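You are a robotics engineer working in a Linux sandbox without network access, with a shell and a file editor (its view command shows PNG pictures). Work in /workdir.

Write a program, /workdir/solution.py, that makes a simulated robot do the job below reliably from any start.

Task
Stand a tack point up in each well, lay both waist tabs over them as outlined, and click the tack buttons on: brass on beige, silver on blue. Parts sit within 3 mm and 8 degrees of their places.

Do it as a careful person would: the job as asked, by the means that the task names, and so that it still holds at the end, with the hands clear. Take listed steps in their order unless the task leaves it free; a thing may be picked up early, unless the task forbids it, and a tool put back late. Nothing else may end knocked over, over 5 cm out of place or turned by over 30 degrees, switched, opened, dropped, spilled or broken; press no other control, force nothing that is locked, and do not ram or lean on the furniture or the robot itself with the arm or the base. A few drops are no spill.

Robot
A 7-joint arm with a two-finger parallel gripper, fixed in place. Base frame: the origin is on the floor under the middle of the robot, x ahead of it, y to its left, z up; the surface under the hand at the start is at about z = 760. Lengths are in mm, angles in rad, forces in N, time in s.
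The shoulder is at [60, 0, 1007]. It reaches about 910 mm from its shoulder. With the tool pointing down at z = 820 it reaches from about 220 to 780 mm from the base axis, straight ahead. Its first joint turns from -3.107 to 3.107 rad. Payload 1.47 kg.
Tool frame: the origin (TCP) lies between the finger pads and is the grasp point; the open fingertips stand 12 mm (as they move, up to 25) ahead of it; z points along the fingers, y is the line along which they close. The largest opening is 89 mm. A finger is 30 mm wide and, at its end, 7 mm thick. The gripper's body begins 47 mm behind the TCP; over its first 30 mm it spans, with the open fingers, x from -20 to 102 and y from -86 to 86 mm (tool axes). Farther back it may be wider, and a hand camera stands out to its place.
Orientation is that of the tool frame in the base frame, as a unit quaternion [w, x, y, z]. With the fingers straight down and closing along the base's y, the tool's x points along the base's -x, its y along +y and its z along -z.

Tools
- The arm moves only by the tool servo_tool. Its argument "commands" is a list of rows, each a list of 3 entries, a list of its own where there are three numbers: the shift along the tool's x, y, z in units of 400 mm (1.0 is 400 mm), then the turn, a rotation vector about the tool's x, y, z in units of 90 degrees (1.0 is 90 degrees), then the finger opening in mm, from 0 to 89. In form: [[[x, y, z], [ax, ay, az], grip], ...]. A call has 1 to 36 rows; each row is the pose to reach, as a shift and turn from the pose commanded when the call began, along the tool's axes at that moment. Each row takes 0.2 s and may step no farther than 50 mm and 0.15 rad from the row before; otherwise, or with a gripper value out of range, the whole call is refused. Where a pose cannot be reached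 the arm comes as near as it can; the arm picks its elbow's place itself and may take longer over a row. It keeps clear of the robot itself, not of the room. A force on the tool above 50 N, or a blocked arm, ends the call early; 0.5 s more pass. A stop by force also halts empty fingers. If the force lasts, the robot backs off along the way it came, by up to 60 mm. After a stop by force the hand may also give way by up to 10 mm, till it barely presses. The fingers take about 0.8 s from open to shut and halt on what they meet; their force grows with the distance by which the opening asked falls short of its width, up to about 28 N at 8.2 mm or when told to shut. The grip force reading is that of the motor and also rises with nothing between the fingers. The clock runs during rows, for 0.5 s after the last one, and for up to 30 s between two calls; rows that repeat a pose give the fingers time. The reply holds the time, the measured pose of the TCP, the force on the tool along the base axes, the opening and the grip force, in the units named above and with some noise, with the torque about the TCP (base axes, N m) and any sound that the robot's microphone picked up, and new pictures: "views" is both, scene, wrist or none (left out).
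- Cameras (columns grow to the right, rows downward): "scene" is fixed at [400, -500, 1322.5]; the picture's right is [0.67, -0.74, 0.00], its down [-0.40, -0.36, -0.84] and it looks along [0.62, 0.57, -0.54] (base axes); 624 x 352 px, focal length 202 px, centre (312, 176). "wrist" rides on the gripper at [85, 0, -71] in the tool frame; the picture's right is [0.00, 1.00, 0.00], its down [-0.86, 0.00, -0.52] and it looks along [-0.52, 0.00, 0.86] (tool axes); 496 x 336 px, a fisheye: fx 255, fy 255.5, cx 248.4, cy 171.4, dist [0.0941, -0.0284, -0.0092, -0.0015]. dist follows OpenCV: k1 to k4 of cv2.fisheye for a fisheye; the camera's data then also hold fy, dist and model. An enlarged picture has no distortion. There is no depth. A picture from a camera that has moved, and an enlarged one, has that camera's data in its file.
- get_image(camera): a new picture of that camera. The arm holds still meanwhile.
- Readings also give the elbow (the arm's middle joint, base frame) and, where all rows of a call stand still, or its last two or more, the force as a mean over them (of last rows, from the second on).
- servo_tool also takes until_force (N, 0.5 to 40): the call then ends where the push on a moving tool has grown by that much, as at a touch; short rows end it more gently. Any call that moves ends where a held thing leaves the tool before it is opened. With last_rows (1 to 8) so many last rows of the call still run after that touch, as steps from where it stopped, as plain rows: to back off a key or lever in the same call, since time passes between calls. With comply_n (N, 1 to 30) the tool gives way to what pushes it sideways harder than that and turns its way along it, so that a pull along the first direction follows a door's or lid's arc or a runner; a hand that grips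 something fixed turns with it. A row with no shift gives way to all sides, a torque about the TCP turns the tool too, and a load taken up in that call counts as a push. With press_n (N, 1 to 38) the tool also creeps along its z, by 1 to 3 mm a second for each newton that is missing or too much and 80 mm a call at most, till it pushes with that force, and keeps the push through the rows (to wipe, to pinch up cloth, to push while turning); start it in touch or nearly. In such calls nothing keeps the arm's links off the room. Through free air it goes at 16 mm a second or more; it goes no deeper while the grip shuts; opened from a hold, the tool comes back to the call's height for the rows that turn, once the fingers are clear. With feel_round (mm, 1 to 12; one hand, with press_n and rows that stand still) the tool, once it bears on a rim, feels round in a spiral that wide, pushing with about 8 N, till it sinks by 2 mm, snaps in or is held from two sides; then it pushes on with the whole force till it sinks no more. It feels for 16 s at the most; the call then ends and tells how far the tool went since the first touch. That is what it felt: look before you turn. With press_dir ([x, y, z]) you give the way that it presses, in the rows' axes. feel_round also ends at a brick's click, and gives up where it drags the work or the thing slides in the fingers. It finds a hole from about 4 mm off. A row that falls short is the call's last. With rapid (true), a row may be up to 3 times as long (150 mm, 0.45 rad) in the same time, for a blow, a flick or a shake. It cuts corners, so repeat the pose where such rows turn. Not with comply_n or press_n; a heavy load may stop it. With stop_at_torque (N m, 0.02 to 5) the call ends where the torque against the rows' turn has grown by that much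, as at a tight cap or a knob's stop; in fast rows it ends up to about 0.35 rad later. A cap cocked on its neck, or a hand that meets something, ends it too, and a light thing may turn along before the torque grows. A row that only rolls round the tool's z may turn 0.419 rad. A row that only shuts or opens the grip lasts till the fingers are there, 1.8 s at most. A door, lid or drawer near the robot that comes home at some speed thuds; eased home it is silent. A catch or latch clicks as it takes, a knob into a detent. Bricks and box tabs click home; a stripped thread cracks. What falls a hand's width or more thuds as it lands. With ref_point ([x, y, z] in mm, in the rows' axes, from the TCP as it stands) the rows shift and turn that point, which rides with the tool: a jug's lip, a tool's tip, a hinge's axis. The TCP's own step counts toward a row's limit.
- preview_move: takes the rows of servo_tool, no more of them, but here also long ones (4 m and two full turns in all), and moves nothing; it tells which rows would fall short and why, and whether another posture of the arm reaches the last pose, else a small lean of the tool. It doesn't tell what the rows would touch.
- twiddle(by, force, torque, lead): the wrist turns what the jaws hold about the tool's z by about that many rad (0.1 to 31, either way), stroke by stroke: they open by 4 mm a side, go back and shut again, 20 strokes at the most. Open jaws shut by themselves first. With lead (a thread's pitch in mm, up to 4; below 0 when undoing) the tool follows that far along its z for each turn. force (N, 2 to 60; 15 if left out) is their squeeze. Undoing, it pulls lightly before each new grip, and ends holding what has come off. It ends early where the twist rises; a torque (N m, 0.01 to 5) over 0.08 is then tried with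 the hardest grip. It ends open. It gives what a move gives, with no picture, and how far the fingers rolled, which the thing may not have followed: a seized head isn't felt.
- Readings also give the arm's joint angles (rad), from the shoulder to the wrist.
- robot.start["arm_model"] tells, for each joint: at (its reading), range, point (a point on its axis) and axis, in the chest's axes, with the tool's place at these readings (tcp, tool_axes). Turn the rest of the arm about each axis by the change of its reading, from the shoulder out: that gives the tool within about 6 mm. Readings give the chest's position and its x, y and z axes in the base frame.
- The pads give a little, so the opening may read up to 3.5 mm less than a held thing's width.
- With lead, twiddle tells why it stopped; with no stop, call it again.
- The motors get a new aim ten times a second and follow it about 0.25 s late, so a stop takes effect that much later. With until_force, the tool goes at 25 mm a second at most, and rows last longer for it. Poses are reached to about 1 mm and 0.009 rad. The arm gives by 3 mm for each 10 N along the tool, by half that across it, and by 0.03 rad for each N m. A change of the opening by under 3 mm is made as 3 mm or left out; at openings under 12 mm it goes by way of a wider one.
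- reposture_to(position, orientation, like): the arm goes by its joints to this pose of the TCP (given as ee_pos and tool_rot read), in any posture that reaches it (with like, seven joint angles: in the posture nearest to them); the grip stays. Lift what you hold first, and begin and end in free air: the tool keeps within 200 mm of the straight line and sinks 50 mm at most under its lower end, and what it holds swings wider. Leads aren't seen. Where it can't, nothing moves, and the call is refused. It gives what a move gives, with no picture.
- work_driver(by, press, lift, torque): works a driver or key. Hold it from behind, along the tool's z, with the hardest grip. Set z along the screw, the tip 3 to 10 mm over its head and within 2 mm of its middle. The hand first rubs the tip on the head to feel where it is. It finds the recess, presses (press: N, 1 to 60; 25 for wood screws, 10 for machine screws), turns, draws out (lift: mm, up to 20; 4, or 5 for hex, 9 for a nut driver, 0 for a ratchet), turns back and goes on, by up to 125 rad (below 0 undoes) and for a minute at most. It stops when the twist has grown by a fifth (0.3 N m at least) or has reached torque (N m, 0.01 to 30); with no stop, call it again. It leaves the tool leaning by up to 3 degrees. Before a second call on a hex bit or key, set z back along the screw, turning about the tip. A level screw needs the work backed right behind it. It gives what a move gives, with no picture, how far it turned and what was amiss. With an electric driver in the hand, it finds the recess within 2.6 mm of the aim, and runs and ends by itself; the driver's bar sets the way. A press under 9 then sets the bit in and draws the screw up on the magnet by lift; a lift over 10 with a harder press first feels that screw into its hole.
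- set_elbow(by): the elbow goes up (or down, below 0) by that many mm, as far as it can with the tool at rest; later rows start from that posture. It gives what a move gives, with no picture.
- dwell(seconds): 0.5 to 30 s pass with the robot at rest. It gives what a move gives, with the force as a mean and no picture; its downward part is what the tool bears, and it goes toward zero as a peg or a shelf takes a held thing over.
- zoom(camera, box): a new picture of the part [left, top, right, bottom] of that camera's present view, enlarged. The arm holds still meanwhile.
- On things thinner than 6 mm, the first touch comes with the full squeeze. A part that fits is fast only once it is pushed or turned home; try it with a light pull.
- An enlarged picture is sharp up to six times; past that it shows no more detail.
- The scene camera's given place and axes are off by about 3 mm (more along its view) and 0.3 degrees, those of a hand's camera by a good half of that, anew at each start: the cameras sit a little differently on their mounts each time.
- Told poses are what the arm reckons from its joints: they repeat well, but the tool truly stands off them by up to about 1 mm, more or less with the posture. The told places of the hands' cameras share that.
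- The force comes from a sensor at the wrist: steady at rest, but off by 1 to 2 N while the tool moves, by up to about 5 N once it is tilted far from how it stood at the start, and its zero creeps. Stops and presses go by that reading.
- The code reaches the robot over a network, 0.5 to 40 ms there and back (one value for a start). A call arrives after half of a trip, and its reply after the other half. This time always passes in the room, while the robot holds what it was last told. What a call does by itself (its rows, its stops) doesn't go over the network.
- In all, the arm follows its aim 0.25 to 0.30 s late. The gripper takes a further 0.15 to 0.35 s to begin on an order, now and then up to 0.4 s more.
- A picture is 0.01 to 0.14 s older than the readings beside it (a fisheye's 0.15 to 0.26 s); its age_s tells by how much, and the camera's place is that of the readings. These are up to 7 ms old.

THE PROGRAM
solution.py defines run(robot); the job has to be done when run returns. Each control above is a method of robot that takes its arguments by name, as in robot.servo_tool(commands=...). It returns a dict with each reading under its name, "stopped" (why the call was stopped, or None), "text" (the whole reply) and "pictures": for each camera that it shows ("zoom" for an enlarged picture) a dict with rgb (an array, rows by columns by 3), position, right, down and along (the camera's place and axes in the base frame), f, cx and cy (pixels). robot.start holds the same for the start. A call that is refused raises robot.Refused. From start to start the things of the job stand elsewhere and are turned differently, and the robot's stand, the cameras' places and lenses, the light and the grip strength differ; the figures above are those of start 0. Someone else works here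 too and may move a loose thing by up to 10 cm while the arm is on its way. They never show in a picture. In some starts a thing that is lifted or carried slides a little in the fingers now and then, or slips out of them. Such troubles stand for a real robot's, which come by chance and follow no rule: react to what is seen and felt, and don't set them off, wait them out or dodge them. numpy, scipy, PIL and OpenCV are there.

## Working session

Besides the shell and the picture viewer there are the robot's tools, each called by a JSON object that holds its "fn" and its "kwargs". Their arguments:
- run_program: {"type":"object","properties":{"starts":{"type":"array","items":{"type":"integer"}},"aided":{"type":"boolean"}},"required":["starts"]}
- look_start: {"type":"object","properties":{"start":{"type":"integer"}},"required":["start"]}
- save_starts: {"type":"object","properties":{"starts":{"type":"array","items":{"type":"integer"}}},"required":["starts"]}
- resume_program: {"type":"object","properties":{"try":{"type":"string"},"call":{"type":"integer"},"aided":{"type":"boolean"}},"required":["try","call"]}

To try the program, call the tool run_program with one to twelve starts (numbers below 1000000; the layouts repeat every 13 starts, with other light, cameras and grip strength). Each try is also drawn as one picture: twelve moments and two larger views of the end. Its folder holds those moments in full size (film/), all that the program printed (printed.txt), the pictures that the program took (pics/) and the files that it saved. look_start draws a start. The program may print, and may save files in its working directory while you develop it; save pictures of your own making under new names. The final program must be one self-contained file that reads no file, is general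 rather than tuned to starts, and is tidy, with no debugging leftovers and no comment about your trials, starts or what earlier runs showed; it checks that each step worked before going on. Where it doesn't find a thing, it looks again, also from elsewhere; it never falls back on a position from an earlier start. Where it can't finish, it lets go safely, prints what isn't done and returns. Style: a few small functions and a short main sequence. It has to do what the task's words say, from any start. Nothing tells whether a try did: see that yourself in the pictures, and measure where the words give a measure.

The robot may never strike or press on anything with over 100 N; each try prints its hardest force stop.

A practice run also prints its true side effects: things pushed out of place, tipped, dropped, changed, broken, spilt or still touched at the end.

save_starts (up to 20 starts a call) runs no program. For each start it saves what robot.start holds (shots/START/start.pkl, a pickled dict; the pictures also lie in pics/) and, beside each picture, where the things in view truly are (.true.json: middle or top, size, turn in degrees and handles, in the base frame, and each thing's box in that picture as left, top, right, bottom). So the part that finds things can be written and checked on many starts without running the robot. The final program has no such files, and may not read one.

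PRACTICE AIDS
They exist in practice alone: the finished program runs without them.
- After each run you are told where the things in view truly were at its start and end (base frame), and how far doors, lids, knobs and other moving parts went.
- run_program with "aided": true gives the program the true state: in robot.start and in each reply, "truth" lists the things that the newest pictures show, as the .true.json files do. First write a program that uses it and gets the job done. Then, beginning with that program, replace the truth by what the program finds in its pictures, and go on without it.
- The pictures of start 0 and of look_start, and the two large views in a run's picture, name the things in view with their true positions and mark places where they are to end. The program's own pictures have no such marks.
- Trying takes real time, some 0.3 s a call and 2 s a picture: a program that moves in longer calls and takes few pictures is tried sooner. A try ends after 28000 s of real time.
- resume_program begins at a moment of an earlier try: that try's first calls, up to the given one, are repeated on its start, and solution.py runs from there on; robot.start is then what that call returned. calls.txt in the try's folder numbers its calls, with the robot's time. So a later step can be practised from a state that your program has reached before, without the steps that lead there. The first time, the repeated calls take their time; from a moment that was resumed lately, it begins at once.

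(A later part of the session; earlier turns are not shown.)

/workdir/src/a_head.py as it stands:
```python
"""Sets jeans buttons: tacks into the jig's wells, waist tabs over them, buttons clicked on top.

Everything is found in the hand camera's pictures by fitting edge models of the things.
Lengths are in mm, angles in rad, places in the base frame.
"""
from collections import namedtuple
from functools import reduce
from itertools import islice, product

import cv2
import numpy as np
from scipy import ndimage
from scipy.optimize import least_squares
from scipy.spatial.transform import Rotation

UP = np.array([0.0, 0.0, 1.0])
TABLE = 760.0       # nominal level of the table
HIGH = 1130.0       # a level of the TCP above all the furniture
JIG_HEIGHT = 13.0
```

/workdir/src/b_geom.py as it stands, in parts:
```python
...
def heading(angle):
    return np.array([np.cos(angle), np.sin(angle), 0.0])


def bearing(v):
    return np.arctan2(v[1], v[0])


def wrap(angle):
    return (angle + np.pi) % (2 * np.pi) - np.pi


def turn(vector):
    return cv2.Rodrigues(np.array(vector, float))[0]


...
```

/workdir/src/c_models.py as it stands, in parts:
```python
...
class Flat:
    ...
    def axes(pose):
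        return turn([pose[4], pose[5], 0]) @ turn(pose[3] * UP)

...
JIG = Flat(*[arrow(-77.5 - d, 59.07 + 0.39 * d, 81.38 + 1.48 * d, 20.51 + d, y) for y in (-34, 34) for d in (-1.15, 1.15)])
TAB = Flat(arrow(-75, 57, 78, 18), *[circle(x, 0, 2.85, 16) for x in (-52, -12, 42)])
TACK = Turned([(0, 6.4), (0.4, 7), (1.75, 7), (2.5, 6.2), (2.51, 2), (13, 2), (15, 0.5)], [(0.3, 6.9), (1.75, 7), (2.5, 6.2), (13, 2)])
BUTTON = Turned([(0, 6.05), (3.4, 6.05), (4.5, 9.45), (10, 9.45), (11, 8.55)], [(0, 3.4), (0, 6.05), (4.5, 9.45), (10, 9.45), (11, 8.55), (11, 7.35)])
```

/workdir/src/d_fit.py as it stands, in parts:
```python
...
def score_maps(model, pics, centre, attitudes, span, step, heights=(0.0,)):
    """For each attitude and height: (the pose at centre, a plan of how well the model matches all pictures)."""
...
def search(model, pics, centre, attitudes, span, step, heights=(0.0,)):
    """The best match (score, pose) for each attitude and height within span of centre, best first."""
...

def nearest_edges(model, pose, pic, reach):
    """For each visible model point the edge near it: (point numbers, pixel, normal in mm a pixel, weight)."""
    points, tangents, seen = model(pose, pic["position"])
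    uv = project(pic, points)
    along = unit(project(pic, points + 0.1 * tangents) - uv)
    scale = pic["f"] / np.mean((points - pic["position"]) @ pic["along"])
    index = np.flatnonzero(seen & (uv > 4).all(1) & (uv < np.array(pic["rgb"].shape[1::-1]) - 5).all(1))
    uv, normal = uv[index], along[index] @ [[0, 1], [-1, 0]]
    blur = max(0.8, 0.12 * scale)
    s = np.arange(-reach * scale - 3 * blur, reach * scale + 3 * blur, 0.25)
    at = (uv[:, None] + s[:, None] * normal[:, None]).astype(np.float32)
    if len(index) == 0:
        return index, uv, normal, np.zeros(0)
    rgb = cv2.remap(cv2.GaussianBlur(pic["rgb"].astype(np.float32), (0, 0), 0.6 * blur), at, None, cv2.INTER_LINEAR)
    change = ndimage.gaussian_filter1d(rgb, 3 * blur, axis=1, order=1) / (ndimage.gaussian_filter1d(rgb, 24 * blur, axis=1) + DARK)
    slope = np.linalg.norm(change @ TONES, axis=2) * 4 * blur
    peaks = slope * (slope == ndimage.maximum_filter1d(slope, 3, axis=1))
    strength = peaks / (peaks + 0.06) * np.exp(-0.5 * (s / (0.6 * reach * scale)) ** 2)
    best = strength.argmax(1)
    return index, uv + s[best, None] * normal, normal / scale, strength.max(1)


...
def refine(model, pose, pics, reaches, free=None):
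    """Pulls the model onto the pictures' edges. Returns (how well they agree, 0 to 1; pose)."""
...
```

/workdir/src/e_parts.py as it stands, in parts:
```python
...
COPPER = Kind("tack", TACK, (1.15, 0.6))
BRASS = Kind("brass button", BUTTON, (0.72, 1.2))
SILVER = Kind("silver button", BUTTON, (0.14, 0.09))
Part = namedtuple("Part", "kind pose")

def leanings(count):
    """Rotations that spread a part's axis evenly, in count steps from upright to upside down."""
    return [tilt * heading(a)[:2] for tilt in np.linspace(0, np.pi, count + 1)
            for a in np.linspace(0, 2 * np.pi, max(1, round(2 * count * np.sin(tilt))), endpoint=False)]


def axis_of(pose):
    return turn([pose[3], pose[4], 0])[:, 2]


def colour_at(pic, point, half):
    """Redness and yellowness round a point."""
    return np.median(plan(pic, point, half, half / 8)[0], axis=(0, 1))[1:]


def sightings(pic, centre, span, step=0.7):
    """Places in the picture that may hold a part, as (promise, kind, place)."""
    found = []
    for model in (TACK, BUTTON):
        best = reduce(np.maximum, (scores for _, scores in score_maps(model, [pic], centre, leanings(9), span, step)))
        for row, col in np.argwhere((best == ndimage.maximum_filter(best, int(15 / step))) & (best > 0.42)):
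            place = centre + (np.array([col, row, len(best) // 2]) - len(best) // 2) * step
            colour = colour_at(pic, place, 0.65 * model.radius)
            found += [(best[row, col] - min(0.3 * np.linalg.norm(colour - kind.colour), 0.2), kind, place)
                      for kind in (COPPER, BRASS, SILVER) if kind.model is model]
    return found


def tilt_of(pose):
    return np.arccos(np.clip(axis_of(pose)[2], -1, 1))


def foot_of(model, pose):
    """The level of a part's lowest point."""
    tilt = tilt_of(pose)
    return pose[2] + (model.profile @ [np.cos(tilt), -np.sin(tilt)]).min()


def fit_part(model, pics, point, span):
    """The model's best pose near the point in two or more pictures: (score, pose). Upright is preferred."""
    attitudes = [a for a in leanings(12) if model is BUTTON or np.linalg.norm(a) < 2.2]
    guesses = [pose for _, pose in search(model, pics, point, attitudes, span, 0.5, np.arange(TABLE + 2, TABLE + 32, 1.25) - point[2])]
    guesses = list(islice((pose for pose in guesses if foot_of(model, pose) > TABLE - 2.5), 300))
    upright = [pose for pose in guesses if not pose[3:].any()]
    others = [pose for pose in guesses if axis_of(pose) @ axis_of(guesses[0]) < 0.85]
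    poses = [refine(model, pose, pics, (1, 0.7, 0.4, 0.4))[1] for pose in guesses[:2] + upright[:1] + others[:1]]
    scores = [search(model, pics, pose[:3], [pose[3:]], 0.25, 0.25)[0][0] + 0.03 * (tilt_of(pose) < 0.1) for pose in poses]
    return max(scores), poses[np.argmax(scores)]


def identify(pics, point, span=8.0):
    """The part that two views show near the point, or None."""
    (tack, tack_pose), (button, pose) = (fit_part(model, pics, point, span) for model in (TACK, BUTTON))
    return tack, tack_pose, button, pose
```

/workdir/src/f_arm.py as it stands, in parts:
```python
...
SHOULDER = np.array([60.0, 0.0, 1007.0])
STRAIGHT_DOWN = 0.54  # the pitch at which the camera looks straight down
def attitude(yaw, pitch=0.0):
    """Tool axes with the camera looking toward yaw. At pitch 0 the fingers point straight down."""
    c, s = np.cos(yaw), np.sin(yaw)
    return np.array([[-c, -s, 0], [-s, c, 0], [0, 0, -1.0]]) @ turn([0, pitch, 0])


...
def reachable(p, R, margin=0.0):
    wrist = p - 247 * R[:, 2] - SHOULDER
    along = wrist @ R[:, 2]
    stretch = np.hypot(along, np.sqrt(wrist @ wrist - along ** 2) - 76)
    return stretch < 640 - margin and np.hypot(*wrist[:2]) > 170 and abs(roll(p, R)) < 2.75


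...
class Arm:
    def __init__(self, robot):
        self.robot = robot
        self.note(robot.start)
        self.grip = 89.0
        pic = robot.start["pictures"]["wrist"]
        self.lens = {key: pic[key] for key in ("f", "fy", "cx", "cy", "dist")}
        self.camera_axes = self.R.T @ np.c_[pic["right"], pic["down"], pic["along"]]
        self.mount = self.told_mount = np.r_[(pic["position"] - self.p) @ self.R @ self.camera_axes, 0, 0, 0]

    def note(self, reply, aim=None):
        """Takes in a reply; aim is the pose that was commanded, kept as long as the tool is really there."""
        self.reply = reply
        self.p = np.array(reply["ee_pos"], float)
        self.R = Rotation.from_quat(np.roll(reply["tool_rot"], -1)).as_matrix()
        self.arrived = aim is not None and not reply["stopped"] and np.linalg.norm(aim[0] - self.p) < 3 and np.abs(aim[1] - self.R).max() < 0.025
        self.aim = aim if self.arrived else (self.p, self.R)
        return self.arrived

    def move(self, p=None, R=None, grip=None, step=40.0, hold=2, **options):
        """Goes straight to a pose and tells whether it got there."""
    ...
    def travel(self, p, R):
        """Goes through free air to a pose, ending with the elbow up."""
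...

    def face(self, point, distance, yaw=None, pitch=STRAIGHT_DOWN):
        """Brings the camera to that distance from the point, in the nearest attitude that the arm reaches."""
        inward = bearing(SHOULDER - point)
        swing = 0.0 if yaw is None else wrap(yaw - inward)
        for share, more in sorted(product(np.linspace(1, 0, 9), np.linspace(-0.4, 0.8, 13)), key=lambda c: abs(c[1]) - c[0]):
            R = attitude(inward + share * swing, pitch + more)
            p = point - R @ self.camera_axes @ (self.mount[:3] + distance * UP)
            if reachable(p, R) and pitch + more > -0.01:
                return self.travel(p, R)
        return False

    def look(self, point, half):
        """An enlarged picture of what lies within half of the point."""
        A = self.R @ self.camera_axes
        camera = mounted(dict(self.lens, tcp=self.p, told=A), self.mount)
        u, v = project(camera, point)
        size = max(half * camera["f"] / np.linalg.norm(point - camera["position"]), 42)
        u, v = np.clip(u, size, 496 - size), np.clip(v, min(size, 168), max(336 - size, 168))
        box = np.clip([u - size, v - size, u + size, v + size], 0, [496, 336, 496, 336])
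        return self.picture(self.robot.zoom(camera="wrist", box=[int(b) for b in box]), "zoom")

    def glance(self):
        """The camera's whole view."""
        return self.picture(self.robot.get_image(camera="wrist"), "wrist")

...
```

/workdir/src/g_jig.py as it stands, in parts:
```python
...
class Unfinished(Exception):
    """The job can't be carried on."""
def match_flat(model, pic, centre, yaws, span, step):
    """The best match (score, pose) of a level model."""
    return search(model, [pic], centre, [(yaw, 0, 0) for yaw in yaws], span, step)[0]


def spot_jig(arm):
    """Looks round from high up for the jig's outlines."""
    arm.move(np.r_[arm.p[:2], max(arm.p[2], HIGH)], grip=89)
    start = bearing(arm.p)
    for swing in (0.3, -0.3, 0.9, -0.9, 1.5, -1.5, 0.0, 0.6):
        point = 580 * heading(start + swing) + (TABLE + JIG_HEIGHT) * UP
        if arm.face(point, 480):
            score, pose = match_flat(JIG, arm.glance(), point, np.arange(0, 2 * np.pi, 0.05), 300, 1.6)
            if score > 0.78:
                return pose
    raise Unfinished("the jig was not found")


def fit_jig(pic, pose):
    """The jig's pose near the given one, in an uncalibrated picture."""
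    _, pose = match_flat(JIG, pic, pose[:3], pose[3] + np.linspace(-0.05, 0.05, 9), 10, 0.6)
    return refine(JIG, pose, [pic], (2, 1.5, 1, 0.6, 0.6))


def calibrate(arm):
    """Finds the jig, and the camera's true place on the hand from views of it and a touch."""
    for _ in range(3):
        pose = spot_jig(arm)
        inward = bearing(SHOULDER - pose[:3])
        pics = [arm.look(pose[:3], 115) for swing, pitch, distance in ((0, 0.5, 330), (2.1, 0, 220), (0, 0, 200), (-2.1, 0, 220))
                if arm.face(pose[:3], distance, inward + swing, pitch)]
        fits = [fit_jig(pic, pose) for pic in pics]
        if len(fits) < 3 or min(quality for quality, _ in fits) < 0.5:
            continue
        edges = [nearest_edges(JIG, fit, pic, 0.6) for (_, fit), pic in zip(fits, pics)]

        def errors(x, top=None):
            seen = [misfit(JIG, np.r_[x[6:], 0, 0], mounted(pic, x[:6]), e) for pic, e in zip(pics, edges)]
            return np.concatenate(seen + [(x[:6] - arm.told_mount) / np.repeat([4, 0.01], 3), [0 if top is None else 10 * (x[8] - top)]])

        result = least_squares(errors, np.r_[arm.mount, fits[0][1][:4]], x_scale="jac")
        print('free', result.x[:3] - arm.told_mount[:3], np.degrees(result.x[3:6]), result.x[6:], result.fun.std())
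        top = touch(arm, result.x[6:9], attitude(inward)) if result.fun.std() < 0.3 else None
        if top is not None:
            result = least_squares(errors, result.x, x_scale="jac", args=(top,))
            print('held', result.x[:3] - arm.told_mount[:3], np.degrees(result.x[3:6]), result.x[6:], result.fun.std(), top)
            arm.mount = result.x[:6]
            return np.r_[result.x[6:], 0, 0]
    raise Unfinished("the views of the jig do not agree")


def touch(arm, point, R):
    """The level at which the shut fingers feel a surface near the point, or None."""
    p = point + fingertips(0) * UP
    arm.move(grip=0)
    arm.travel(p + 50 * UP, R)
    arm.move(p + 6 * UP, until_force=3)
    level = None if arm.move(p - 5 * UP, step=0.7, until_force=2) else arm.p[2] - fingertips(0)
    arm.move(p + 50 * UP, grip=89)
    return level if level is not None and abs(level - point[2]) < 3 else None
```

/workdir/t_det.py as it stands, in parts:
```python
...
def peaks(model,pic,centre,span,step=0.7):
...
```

```bash
cd /workdir; python3 - <<'E'
from t_geo import *
from t_st import survey
for s in (26,28,30,35,37,38):
    d=survey(s); pic=d['log'][1]['wide']
    print(s,[(t['name'][:4],colour_at(pic,np.r_[t['centre'][:2],776],10)) for t in d['things'] if 'waist' in t['name']],end=' ')
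    f=search(JIG,[pic],d['jig'][:3],[(a,0,0) for a in np.arange(0,6.28,0.05)],300,1.6); print(round(f[0][0],2),round(max(a for a,p in f if abs(wrap(p[3]-f[0][1][3]))>0.2),2))

s=open('src/d_fit.py').read()
s=s.replace('''def nearest_edges(''','''def peaks(model, pic, centre, attitudes, span, step, least):
    """All separate matches (score, pose) in a picture that score more than least."""
    best = which = 0
    for number, (_, scores) in enumerate(score_maps(model, [pic], centre, attitudes, span, step)):
        which, best = np.where(scores > best, number, which), np.maximum(best, scores)
    cells = np.argwhere((best == ndimage.maximum_filter(best, int(15 / step))) & (best > least))
    return [(best[row, col], np.r_[centre + np.r_[np.array([col, row]) - len(best) // 2, 0] * step, attitudes[which[row, col]]])
            for row, col in cells]


def nearest_edges(''')
open('src/d_fit.py','w').write(s)

s=open('src/e_parts.py').read()
a=s.index('def sightings('); b=s.index('def tilt_of(')
s=s[:a]+'''def sightings(pic, centre, span):
    """Places in the picture that may hold a part, as (promise, kind, place)."""
    found = []
    for model in (TACK, BUTTON):
        for score, pose in peaks(model, pic, centre, leanings(model, 9), span, 0.7, 0.42):
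            colour = colour_at(pic, pose[:3], 0.65 * model.radius)
            found += [(score - min(0.3 * np.linalg.norm(colour - kind.colour), 0.2), kind, pose[:3])
                      for kind in (COPPER, BRASS, SILVER) if kind.model is model]
    return found


'''+s[b:]
a=s.index('def leanings('); b=s.index('def axis_of(')
s=s[:a]+'''def leanings(model, count):
    """Rotations that spread a part's axis evenly, count steps to half a turn. A tack can't stand on its point."""
    return [tilt * heading(a)[:2] for tilt in np.linspace(0, np.pi, count + 1) if model is BUTTON or tilt < 2.2
            for a in np.linspace(0, 2 * np.pi, max(1, round(2 * count * np.sin(tilt))), endpoint=False)]


'''+s[b:]
s=s.replace('''    attitudes = [a for a in leanings(12) if model is BUTTON or np.linalg.norm(a) < 2.2]
    guesses = [pose for _, pose in search(model, pics, point, attitudes, span, 0.5, np.arange(TABLE + 2, TABLE + 32, 1.25) - point[2])]
    guesses = list(islice((pose for pose in guesses if foot_of(model, pose) > TABLE - 2.5), 300))
''','''    found = search(model, pics, point, leanings(model, 12), span, 0.5, np.arange(TABLE + 2, TABLE + 32, 1.25) - point[2])
    guesses = list(islice((pose for _, pose in found if foot_of(model, pose) > TABLE - 2.5), 300))
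''')
s=s[:s.index('def identify(')]+'''def identify(pics, point, span=8.0):
    """The part that the views show near the point, or None."""
    (tack, tack_pose), (button, pose) = (fit_part(model, pics, point, span) for model in (TACK, BUTTON))
    if tack > button:
        score, part = tack, Part(COPPER, tack_pose)
    else:
        yellowness = np.median([colour_at(pic, pose[:3], 6)[1] for pic in pics])
        score, part = button, Part(BRASS if yellowness > 0.65 else SILVER, pose)
    colour = np.median([colour_at(pic, part.pose[:3], 4) for pic in pics], axis=0)
    log("identify", point, round(tack, 2), round(button, 2), part.kind.name, part.pose[:3], round(np.degrees(tilt_of(part.pose))), colour, truth(part.pose[:3]))
    return part if score > 0.45 and foot_of(part.kind.model, part.pose) > TABLE - 4 else None
'''
open('src/e_parts.py','w').write(s)

s=open('src/a_head.py').read().replace("from functools import reduce\n","")
open('src/a_head.py','w').write(s)

s=open('src/f_arm.py').read()
a=s.index('    def face('); b=s.index('    def look(')
s=s[:a]+'''    def face(self, point, distance, pitch=STRAIGHT_DOWN, swing=0.0, tip=0.0):
        """Aims the camera at the point from that distance. It looks toward the base, or is swung from there
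        about the vertical, or tipped to one side; the pitch gives way where the arm wouldn't reach."""
        inward = bearing(SHOULDER - point)
        for change in sorted(np.arange(-0.5, 0.85, 0.1), key=abs):
            R = turn(tip * heading(inward)) @ attitude(inward + swing, pitch + change)
            p = point - R @ self.camera_axes @ (self.mount[:3] + distance * UP)
            if pitch + change > -0.01 and reachable(p, R) and self.travel(p, R):
                return True
        return False

'''+s[b:]
s=s.replace('''        self.reply = reply
''','''        self.reply = reply
        self.clicks += any(line.startswith("heard") and ("snap" in line or "click" in line) for line in reply["text"].splitlines())
''').replace('''        self.robot = robot
        self.note(robot.start)
        self.grip = 89.0
''','''        self.robot, self.grip, self.clicks = robot, 89.0, 0
        self.note(robot.start)
''')
open('src/f_arm.py','w').write(s)

s=open('src/g_jig.py').read()
s=s.replace("arm.move(np.r_[arm.p[:2], max(arm.p[2], HIGH)], grip=89)","arm.move(np.r_[arm.p[:2], max(arm.p[2], HIGH)])")
s=s.replace("if score > 0.78:","if score > 0.68:")
s=s.replace("        inward = bearing(SHOULDER - pose[:3])\n","").replace("arm.face(pose[:3], distance, inward + swing, pitch)","arm.face(pose[:3], distance, pitch, swing)")
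s=s.replace("touch(arm, result.x[6:9], attitude(inward))","touch(arm, result.x[6:9])").replace("def touch(arm, point, R):","def touch(arm, point):").replace("arm.travel(p + 50 * UP, R)","arm.travel(p + 50 * UP, attitude(bearing(SHOULDER - p)))")
s=s.replace("        print('free', result.x[:3] - arm.told_mount[:3], np.degrees(result.x[3:6]), result.x[6:], result.fun.std())\n","").replace("print('held',","log('cal',")
open('src/g_jig.py','w').write(s)
E
cat > src/h_bench.py <<'E'

# ---------------------------------------------------------------- finding things on the table

class Bench:
    """What is known of the work place: the jig's pose, and where loose parts may lie."""

    def __init__(self, arm):
        self.arm, self.jig = arm, calibrate(arm)
        self.sightings, self.refuted, self.surveys = [], [], 0

    def at(self, x, y, z=0.0):
        """A point given in the jig's axes."""
        return self.jig[:3] + turn(self.jig[3] * UP) @ [x, y, z]

    def distance(self, points):
        """How far points are from the jig's middle, seen from above."""
        return np.linalg.norm((points - self.jig[:3])[..., :2], axis=-1)

    def forget(self, place):
        self.sightings = [s for s in self.sightings if np.linalg.norm((s[2] - place)[:2]) > 10]


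def jig_stayed(bench):
    """Fits the jig in the present view and tells whether it is still there. If not, it is found anew."""
    arm, known = bench.arm, bench.jig
    pic = arm.look(known[:3], 115)
    score, pose = match_flat(JIG, pic, known[:3], known[3] + np.linspace(-0.04, 0.04, 7), 9, 0.6)
    quality, pose = refine(JIG, pose, [pic], (1, 0.6, 0.6), free=[0, 1, 3])
    log("jig", round(score, 2), round(quality, 2), pose[:2] - known[:2], np.degrees(pose[3] - known[3]).round(2))
    stayed = score > 0.3 and np.linalg.norm(pose[:2] - known[:2]) < 2.5 and abs(pose[3] - known[3]) < 0.025
    if not stayed:
        pose = spot_jig(arm)
        pose = fit_jig(arm.look(pose[:3], 115), pose)[1]
    bench.jig = np.r_[pose[:2], known[2], pose[3], 0, 0]
    return stayed


def survey(bench):
    """Scans the table round the jig for parts, each time from a little elsewhere."""
    arm = bench.arm
    outward = heading(bearing(bench.jig[:3] - SHOULDER))
    along = np.cross(UP, outward)
    middle = np.r_[bench.jig[:2], TABLE + 7] + 25 * (bench.surveys % 3) * heading(2.4 * bench.surveys)
    bench.sightings, bench.surveys = [], bench.surveys + 1
    arm.move(arm.aim[0] + 40 * UP, grip=89)
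    arm.face(middle, 480)
    for i, j in ((-1, 0), (-1, -1), (1, -1), (1, 0), (1, 1), (-1, 1)):
        centre = middle + 120 * i * outward + 240 * j * along
        if arm.face(centre, 480, pitch=0.4):
            bench.sightings += sightings(arm.look(centre, 175), centre, 180)
    for x, y in product(WELLS, ROWS.values()):
        bench.forget(bench.at(x, y))
    log("survey", [(k.name, np.array(sorted([s[0] for s in bench.sightings if s[1] is k])[::-1][:12])) for k in (COPPER, BRASS, SILVER)])


def views(bench, point, half):
    """Pictures of the point from up to three sides, the last from above. The hand keeps to the jig's side."""
    arm = bench.arm
    distance = 240 if bench.distance(point) < 130 else 350
    side = np.copysign(1, np.cross(point - SHOULDER, point - bench.jig[:3])[2])
    slant = 0.5 if np.linalg.norm((point - SHOULDER)[:2]) > 580 else -0.5
    arm.move(grip=89)
    return [arm.look(point, half) for pitch, tip in ((slant, 0), (0, -0.55 * side), (0, 0))
            if arm.face(point, distance, STRAIGHT_DOWN + pitch, tip=tip)]


def examine(bench, point, span=8.0):
    """The part that lies near the point, or None."""
    pics = views(bench, point, 40)
    return identify(pics, point, span) if len(pics) > 1 else None


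def find_part(bench, kind):
    """Examines the most promising places till one holds a part of this kind; surveys again where they don't."""
    for attempt in range(5):
        if attempt or not bench.sightings:
            survey(bench)
        if attempt == 3:
            bench.refuted = []
        for _ in range(4 + 4 * attempt):
            hopes = [s for s in bench.sightings if s[1] is kind and all(np.linalg.norm((s[2] - p)[:2]) > 8 for p in bench.refuted)]
            if not hopes:
                break
            promise, _, place = max(hopes, key=lambda s: s[0])
            log("try", kind.name, round(promise, 2))
            part = examine(bench, place)
            bench.forget(place)
            if part is None:
                bench.refuted.append(place)
                if promise > 0.75 and attempt == 0:
                    break
            elif part.kind is kind:
                return part
            else:
                bench.sightings.append((1.0, part.kind, part.pose[:3]))
    raise Unfinished(f"no loose {kind.name} was found")


def find_tab(bench, name):
    """The pose of the tab of this colour."""
    arm = bench.arm
    arm.move(arm.aim[0] + 40 * UP, grip=89)
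    for shift in (0, 150, -150, 60, -60):
        centre = bench.jig[:3] + shift * heading(bearing(bench.jig[:3]) + np.pi / 2)
        if arm.face(centre, 480, pitch=0.4):
            pic = arm.glance()
            found = peaks(TAB, pic, centre, [(yaw, 0, 0) for yaw in np.arange(0, 2 * np.pi, 0.05)], 330, 1.4, 0.45)
            found = [f for f in found if np.linalg.norm(colour_at(pic, f[1][:3], 10) - TAB_COLOURS[name]) < 0.3]
            log("tabs", name, [(round(f[0], 2), f[1][:2]) for f in found])
            for _, guess in sorted(found, key=lambda f: -f[0])[:2]:
                pose = examine_tab(bench, guess)
                if pose is not None:
                    return pose
    raise Unfinished(f"the {name} tab was not found")


def examine_tab(bench, guess):
    """The exact pose of a tab that lies about as guessed, or None."""
    pics = views(bench, guess[:3], 100)
    if len(pics) < 2:
        return None
    attitudes = [(guess[3] + yaw, 0, 0) for yaw in np.linspace(-0.06, 0.06, 9)]
    score, pose = search(TAB, pics, guess[:3], attitudes, 10, 0.8, np.arange(TABLE + 3, TABLE + 32, 1.5) - guess[2])[0]
    quality, pose = refine(TAB, pose, pics, (3, 2, 1.5, 1, 0.6))
    log("tab", round(score, 2), round(quality, 2), pose[:3], np.degrees(pose[3:]), truth(pose[:3]))
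    return pose if quality > 0.5 else None
E
python3 - <<'E'
s=open('/workdir/src/a_head.py').read().rstrip('\n')+'''
WELLS = (-52.0, -12.0, 42.0)                # along the jig, and along a tab
ROWS = {"beige": -34.0, "blue": 34.0}       # across the jig
TAB_COLOURS = {"beige": (0.14, 0.42), "blue": (-0.5, -0.5)}
'''
open('/workdir/src/a_head.py','w').write(s)
E
```

```text
26 [('beig', array([0.27, 0.35], dtype=float32)), ('blue', array([-0.39, -0.29], dtype=float32))] 0.87 0.66
28 [('beig', array([0.29, 0.34], dtype=float32)), ('blue', array([-0.37, -0.29], dtype=float32))] 0.84 0.75
30 [('beig', array([0.2, 0.3], dtype=float32)), ('blue', array([-0.49, -0.33], dtype=float32))] 0.86 0.69
35 [('beig', array([0.12, 0.27], dtype=float32)), ('blue', array([-0.56, -0.37], dtype=float32))] 0.88 0.73
37 [('beig', array([0.3 , 0.39], dtype=float32)), ('blue', array([-0.35, -0.26], dtype=float32))] 0.82 0.68
38 [('beig', array([0.15, 0.27], dtype=float32)), ('blue', array([-0.53, -0.35], dtype=float32))] 0.86 0.71
```

```bash
cd /workdir; cat build.sh; wc -l src/*.py; cat src/a_head.py src/b_geom.py src/c_models.py
```

```text
#!/bin/sh
# usage: build.sh [experiment.py]  -> solution.py
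cd /workdir
if [ -n "$1" ]; then cat src/[a-y]_*.py "$@" > solution.py; else cat src/*.py > solution.py; fi
python3 -m py_compile solution.py && wc -l solution.py
   21 src/a_head.py
   40 src/b_geom.py
   73 src/c_models.py
  121 src/d_fit.py
   68 src/e_parts.py
  105 src/f_arm.py
   65 src/g_jig.py
  126 src/h_bench.py
  619 total
"""Sets jeans buttons: tacks into the jig's wells, waist tabs over them, buttons clicked on top.

Everything is found in the hand camera's pictures by fitting edge models of the things.
Lengths are in mm, angles in rad, places in the base frame.
"""
from collections import namedtuple
from itertools import islice, product

import cv2
import numpy as np
from scipy import ndimage
from scipy.optimize import least_squares
from scipy.spatial.transform import Rotation

UP = np.array([0.0, 0.0, 1.0])
TABLE = 760.0       # nominal level of the table
HIGH = 1130.0       # a level of the TCP above all the furniture
JIG_HEIGHT = 13.0
WELLS = (-52.0, -12.0, 42.0)                # along the jig, and along a tab
ROWS = {"beige": -34.0, "blue": 34.0}       # across the jig
TAB_COLOURS = {"beige": (0.14, 0.42), "blue": (-0.5, -0.5)}

# ---------------------------------------------------------------- geometry

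def unit(v):
    return v / (np.linalg.norm(v, axis=-1, keepdims=True) + 1e-12)


def heading(angle):
    return np.array([np.cos(angle), np.sin(angle), 0.0])


def bearing(v):
    return np.arctan2(v[1], v[0])


def wrap(angle):
    return (angle + np.pi) % (2 * np.pi) - np.pi


def turn(vector):
    return cv2.Rodrigues(np.array(vector, float))[0]


def project(pic, points):
    """Pixel places of points in a pinhole or fisheye picture."""
    d = points - pic["position"]
    x, y, z = d @ pic["right"], d @ pic["down"], d @ pic["along"]
    if "dist" in pic:
        r = np.hypot(x, y) + 1e-9
        angle = np.arctan2(r, z)
        gain = angle * np.polyval([*pic["dist"][::-1], 1], angle ** 2) / r
    else:
        gain = 1 / np.maximum(z, 1e-3)
    return np.stack([pic["cx"] + pic["f"] * x * gain, pic["cy"] + pic.get("fy", pic["f"]) * y * gain], -1)


def onto_level(eye, points, z):
    """Where the rays from the eye through the points meet the level z."""
    return eye + (points - eye) * (z - eye[2]) / (points[..., 2:] - eye[2])


# ---------------------------------------------------------------- edge models
# A model maps a pose and the camera's place to edge points, their tangents and which are seen.

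def polygon(corners, step):
    corners = np.c_[corners, np.zeros(len(corners))]
    points, tangents = [], []
    for a, b in zip(corners, np.roll(corners, -1, 0)):
        length = np.linalg.norm(b - a)
        along = np.linspace(2, length - 2, int(length / step))
        points += [a + s * unit(b - a) for s in along]
        tangents += [unit(b - a)] * len(along)
    return np.array(points), np.array(tangents)


def circle(x, y, radius, count):
    a = np.arange(count) * 2 * np.pi / count
    radial = np.c_[np.cos(a), np.sin(a), 0 * a]
    return [x, y, 0] + radius * radial, np.cross(UP, radial)


def arrow(back, shoulder, tip, half, y=0.0):
    return polygon(np.array([[back, -half], [shoulder, -half], [tip, 0], [shoulder, half], [back, half]]) + [0, y], 3.0)


class Flat:
    """Edges in one plane. Pose: place, heading, and lean about the base's x and y."""

    def __init__(self, *pieces):
        self.points, self.tangents = (np.vstack(p) for p in zip(*pieces))

    @staticmethod
    def axes(pose):
        return turn([pose[4], pose[5], 0]) @ turn(pose[3] * UP)

    def __call__(self, pose, eye, cull=True):
        R = self.axes(pose)
        return pose[:3] + self.points @ R.T, self.tangents @ R.T, np.ones(len(self.points), bool)


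class Turned:
    """A body of revolution, given by (height, radius) of its outline and of further rings on its faces.

    Pose: the middle, then the rotation that takes its axis from upright."""

    def __init__(self, profile, rings):
        self.height, self.radius = profile[-1][0], max(r for _, r in profile)
        self.profile = np.array(profile) - [self.height / 2, 0]
        pieces = [circle(0, 0, r, int(14 + 4 * r)) for _, r in rings]
        self.points = np.vstack([p + (h - self.height / 2) * UP for (p, _), (h, _) in zip(pieces, rings)])
        self.tangents = np.vstack([t for _, t in pieces])
        walls = [(np.arange(a[0] + 0.5, b[0], 0.8), a[1]) for a, b in zip(self.profile, self.profile[1:]) if a[1] == b[1]]
        self.walls = np.array([(h, side * r) for hs, r in walls for h in hs for side in (-1, 1)])

    def __call__(self, pose, eye, cull=True):
        R = turn([pose[3], pose[4], 0])
        sight = unit((eye - pose[:3]) @ R)
        side = unit(np.cross(UP, sight + 1e-6))
        points = np.vstack([self.points, self.walls[:, :1] * UP + self.walls[:, 1:] * side])
        tangents = np.vstack([self.tangents, np.tile(UP, (len(self.walls), 1))])
        seen = None
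        if cull:
            ray = points[:, None] + np.arange(0.6, 20, 0.7)[:, None] * sight
            bound = np.interp(ray[..., 2], *self.profile.T, left=0, right=0)
            seen = ~(np.hypot(ray[..., 0], ray[..., 1]) < bound - 0.15).any(1)
            seen &= np.linalg.norm(np.cross(tangents, sight), axis=1) > 0.35
        return pose[:3] + points @ R.T, tangents @ R.T, seen


JIG = Flat(*[arrow(-77.5 - d, 59.07 + 0.39 * d, 81.38 + 1.48 * d, 20.51 + d, y) for y in (-34, 34) for d in (-1.15, 1.15)])
TAB = Flat(arrow(-75, 57, 78, 18), *[circle(x, 0, 2.85, 16) for x in (-52, -12, 42)])
TACK = Turned([(0, 6.4), (0.4, 7), (1.75, 7), (2.5, 6.2), (2.51, 2), (13, 2), (15, 0.5)], [(0.3, 6.9), (1.75, 7), (2.5, 6.2), (13, 2)])
BUTTON = Turned([(0, 6.05), (3.4, 6.05), (4.5, 9.45), (10, 9.45), (11, 8.55)], [(0, 3.4), (0, 6.05), (4.5, 9.45), (10, 9.45), (11, 8.55), (11, 7.35)])
```

```bash
cd /workdir; cat src/d_fit.py src/e_parts.py
```

```text
# ---------------------------------------------------------------- fitting models to pictures

DARK = 14.0
TONES = np.array([[1 / 3, 2, 0], [1 / 3, -2, 1], [1 / 3, 0, -1]], np.float32)


def tones(rgb):
    """Brightness, redness and yellowness on a log scale; shadows change the last two little."""
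    return np.log(rgb + DARK) @ TONES


def plan(pic, centre, half, step):
    """Tones of the picture laid onto the level of centre (rows along y), and where they are valid."""
    s = np.arange(-round(half / step), round(half / step) + 1) * step
    x, y = np.meshgrid(s, s)
    uv = project(pic, centre + np.dstack([x, y, 0 * x])).astype(np.float32)
    shrink = step * pic["f"] / np.linalg.norm(centre - pic["position"])
    rgb = cv2.GaussianBlur(pic["rgb"].astype(np.float32), (0, 0), max(0.4 * shrink, 0.3))
    valid = ((uv > 1) & (uv < np.array(rgb.shape[1::-1]) - 2)).all(-1)
    return tones(cv2.remap(rgb, uv, None, cv2.INTER_LINEAR, borderMode=cv2.BORDER_REPLICATE)), valid


def edge_field(tone, valid, blur=1.0):
    """Direction of the edges as a doubled angle, with a length near 1 where they are clear."""
    gx, gy = (ndimage.gaussian_filter(tone, (blur, blur, 0), order=o) for o in ((0, 1, 0), (1, 0, 0)))
    z = ((gx + 1j * gy) ** 2).sum(-1) / ((gx ** 2 + gy ** 2).sum(-1) + (0.03 / blur) ** 2) * valid
    return np.dstack([z.real, z.imag]).astype(np.float32)


def stencil(model, pose, eye, step, size):
    """The model's edges as they would lie in a plan on the pose's level; all directions count about alike."""
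    points, tangents, seen = model(pose, eye)
    at = onto_level(eye, points[seen], pose[2])
    along = onto_level(eye, points[seen] + 0.1 * tangents[seen], pose[2]) - at
    angle = 2 * np.arctan2(along[:, 1], along[:, 0])
    col, row = (np.round((at - pose[:3])[:, :2] / step).astype(int).clip(-size, size) + size).T
    weight = 1 / (0.02 + np.exp(2 * np.cos(angle - angle[:, None]) - 2).mean(1))
    image = np.zeros((2 * size + 1, 2 * size + 1, 2), np.float32)
    np.add.at(image, (row, col), -(weight * [np.cos(angle), np.sin(angle)]).T / weight.sum())
    return image


def score_maps(model, pics, centre, attitudes, span, step, heights=(0.0,)):
    """For each attitude and height: (the pose at centre, a plan of how well the model matches all pictures)."""
    size = int(np.linalg.norm(model.points, axis=1).max() * (1.5 if isinstance(model, Turned) else 1.1) / step)
    fields = [edge_field(*plan(pic, centre, (round(span / step) + size) * step, step)) for pic in pics]
    for attitude in attitudes:
        pose = np.r_[centre, attitude]
        maps = [cv2.matchTemplate(field, stencil(model, pose, pic["position"], step, size), cv2.TM_CCORR)
                for pic, field in zip(pics, fields)]
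        for dz in heights:
            shifts = [(onto_level(pic["position"], centre + dz * UP, centre[2]) - centre)[:2] / step for pic in pics]
            moved = [cv2.warpAffine(m, np.c_[np.eye(2), -shift], m.shape[::-1]) for m, shift in zip(maps, shifts)]
            yield np.r_[centre + dz * UP, attitude], np.mean(moved, axis=0)


def search(model, pics, centre, attitudes, span, step, heights=(0.0,)):
    """The best match (score, pose) for each attitude and height within span of centre, best first."""
    found = []
    for pose, scores in score_maps(model, pics, centre, attitudes, span, step, heights):
        _, score, _, cell = cv2.minMaxLoc(scores)
        pose[:2] += (np.array(cell) - len(scores) // 2) * step
        found.append((score, pose))
    return sorted(found, key=lambda f: -f[0])


def peaks(model, pic, centre, attitudes, span, step, least):
    """All separate matches (score, pose) in a picture that score more than least."""
    best = which = 0
    for number, (_, scores) in enumerate(score_maps(model, [pic], centre, attitudes, span, step)):
        which, best = np.where(scores > best, number, which), np.maximum(best, scores)
    cells = np.argwhere((best == ndimage.maximum_filter(best, int(15 / step))) & (best > least))
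    return [(best[row, col], np.r_[centre + np.r_[np.array([col, row]) - len(best) // 2, 0] * step, attitudes[which[row, col]]])
            for row, col in cells]


def nearest_edges(model, pose, pic, reach):
    """For each visible model point the edge near it: (point numbers, pixel, normal in mm a pixel, weight)."""
    points, tangents, seen = model(pose, pic["position"])
    uv = project(pic, points)
    along = unit(project(pic, points + 0.1 * tangents) - uv)
    scale = pic["f"] / np.mean((points - pic["position"]) @ pic["along"])
    index = np.flatnonzero(seen & (uv > 4).all(1) & (uv < np.array(pic["rgb"].shape[1::-1]) - 5).all(1))
    uv, normal = uv[index], along[index] @ [[0, 1], [-1, 0]]
    blur = max(0.8, 0.12 * scale)
    s = np.arange(-reach * scale - 3 * blur, reach * scale + 3 * blur, 0.25)
    at = (uv[:, None] + s[:, None] * normal[:, None]).astype(np.float32)
    if len(index) == 0:
        return index, uv, normal, np.zeros(0)
    rgb = cv2.remap(cv2.GaussianBlur(pic["rgb"].astype(np.float32), (0, 0), 0.6 * blur), at, None, cv2.INTER_LINEAR)
    change = ndimage.gaussian_filter1d(rgb, 3 * blur, axis=1, order=1) / (ndimage.gaussian_filter1d(rgb, 24 * blur, axis=1) + DARK)
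    slope = np.linalg.norm(change @ TONES, axis=2) * 4 * blur
    peaks = slope * (slope == ndimage.maximum_filter1d(slope, 3, axis=1))
    strength = peaks / (peaks + 0.06) * np.exp(-0.5 * (s / (0.6 * reach * scale)) ** 2)
    best = strength.argmax(1)
    return index, uv + s[best, None] * normal, normal / scale, strength.max(1)


def misfit(model, pose, pic, edges):
    index, uv, normal, weight = edges
    return ((project(pic, model(pose, pic["position"], False)[0][index]) - uv) * normal).sum(1) * weight


def refine(model, pose, pics, reaches, free=None):
    """Pulls the model onto the pictures' edges. Returns (how well they agree, 0 to 1; pose)."""
    free = np.arange(len(pose)) if free is None else np.array(free)
    scale = np.r_[1, 1, 1, np.full(len(pose) - 3, 1 / np.abs(model.points).max())][free]
    for reach in reaches:
        edges = [nearest_edges(model, pose, pic, reach) for pic in pics]

        def moved(change):
            return pose + np.bincount(free, change * scale, len(pose))

        def errors(change):
            return np.concatenate([misfit(model, moved(change), p, e) for p, e in zip(pics, edges)] + [0.03 * change])

        pose = moved(least_squares(errors, np.zeros(len(free)), loss="cauchy", f_scale=0.25 * reach, max_nfev=6).x)
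    weights = np.concatenate([nearest_edges(model, pose, pic, reaches[-1])[3] for pic in pics])
    return weights.sum() / max(len(weights), 30), pose


# ---------------------------------------------------------------- telling parts in pictures

Kind = namedtuple("Kind", "name model colour")
COPPER = Kind("tack", TACK, (1.15, 0.6))
BRASS = Kind("brass button", BUTTON, (0.72, 1.2))
SILVER = Kind("silver button", BUTTON, (0.14, 0.09))
Part = namedtuple("Part", "kind pose")


def leanings(model, count):
    """Rotations that spread a part's axis evenly, count steps to half a turn. A tack can't stand on its point."""
    return [tilt * heading(a)[:2] for tilt in np.linspace(0, np.pi, count + 1) if model is BUTTON or tilt < 2.2
            for a in np.linspace(0, 2 * np.pi, max(1, round(2 * count * np.sin(tilt))), endpoint=False)]


def axis_of(pose):
    return turn([pose[3], pose[4], 0])[:, 2]


def colour_at(pic, point, half):
    """Redness and yellowness round a point."""
    return np.median(plan(pic, point, half, half / 8)[0], axis=(0, 1))[1:]


def sightings(pic, centre, span):
    """Places in the picture that may hold a part, as (promise, kind, place)."""
    found = []
    for model in (TACK, BUTTON):
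        for score, pose in peaks(model, pic, centre, leanings(model, 9), span, 0.7, 0.42):
            colour = colour_at(pic, pose[:3], 0.65 * model.radius)
            found += [(score - min(0.3 * np.linalg.norm(colour - kind.colour), 0.2), kind, pose[:3])
                      for kind in (COPPER, BRASS, SILVER) if kind.model is model]
    return found


def tilt_of(pose):
    return np.arccos(np.clip(axis_of(pose)[2], -1, 1))


def foot_of(model, pose):
    """The level of a part's lowest point."""
    tilt = tilt_of(pose)
    return pose[2] + (model.profile @ [np.cos(tilt), -np.sin(tilt)]).min()


def fit_part(model, pics, point, span):
    """The model's best pose near the point in two or more pictures: (score, pose). Upright is preferred."""
    found = search(model, pics, point, leanings(model, 12), span, 0.5, np.arange(TABLE + 2, TABLE + 32, 1.25) - point[2])
    guesses = list(islice((pose for _, pose in found if foot_of(model, pose) > TABLE - 2.5), 300))
    upright = [pose for pose in guesses if not pose[3:].any()]
    others = [pose for pose in guesses if axis_of(pose) @ axis_of(guesses[0]) < 0.85]
    poses = [refine(model, pose, pics, (1, 0.7, 0.4, 0.4))[1] for pose in guesses[:2] + upright[:1] + others[:1]]
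    scores = [search(model, pics, pose[:3], [pose[3:]], 0.25, 0.25)[0][0] + 0.03 * (tilt_of(pose) < 0.1) for pose in poses]
    return max(scores), poses[np.argmax(scores)]


def identify(pics, point, span=8.0):
    """The part that the views show near the point, or None."""
    (tack, tack_pose), (button, pose) = (fit_part(model, pics, point, span) for model in (TACK, BUTTON))
    if tack > button:
        score, part = tack, Part(COPPER, tack_pose)
    else:
        yellowness = np.median([colour_at(pic, pose[:3], 6)[1] for pic in pics])
        score, part = button, Part(BRASS if yellowness > 0.65 else SILVER, pose)
    colour = np.median([colour_at(pic, part.pose[:3], 4) for pic in pics], axis=0)
    log("identify", point, round(tack, 2), round(button, 2), part.kind.name, part.pose[:3], round(np.degrees(tilt_of(part.pose))), colour, truth(part.pose[:3]))
    return part if score > 0.45 and foot_of(part.kind.model, part.pose) > TABLE - 4 else None
```

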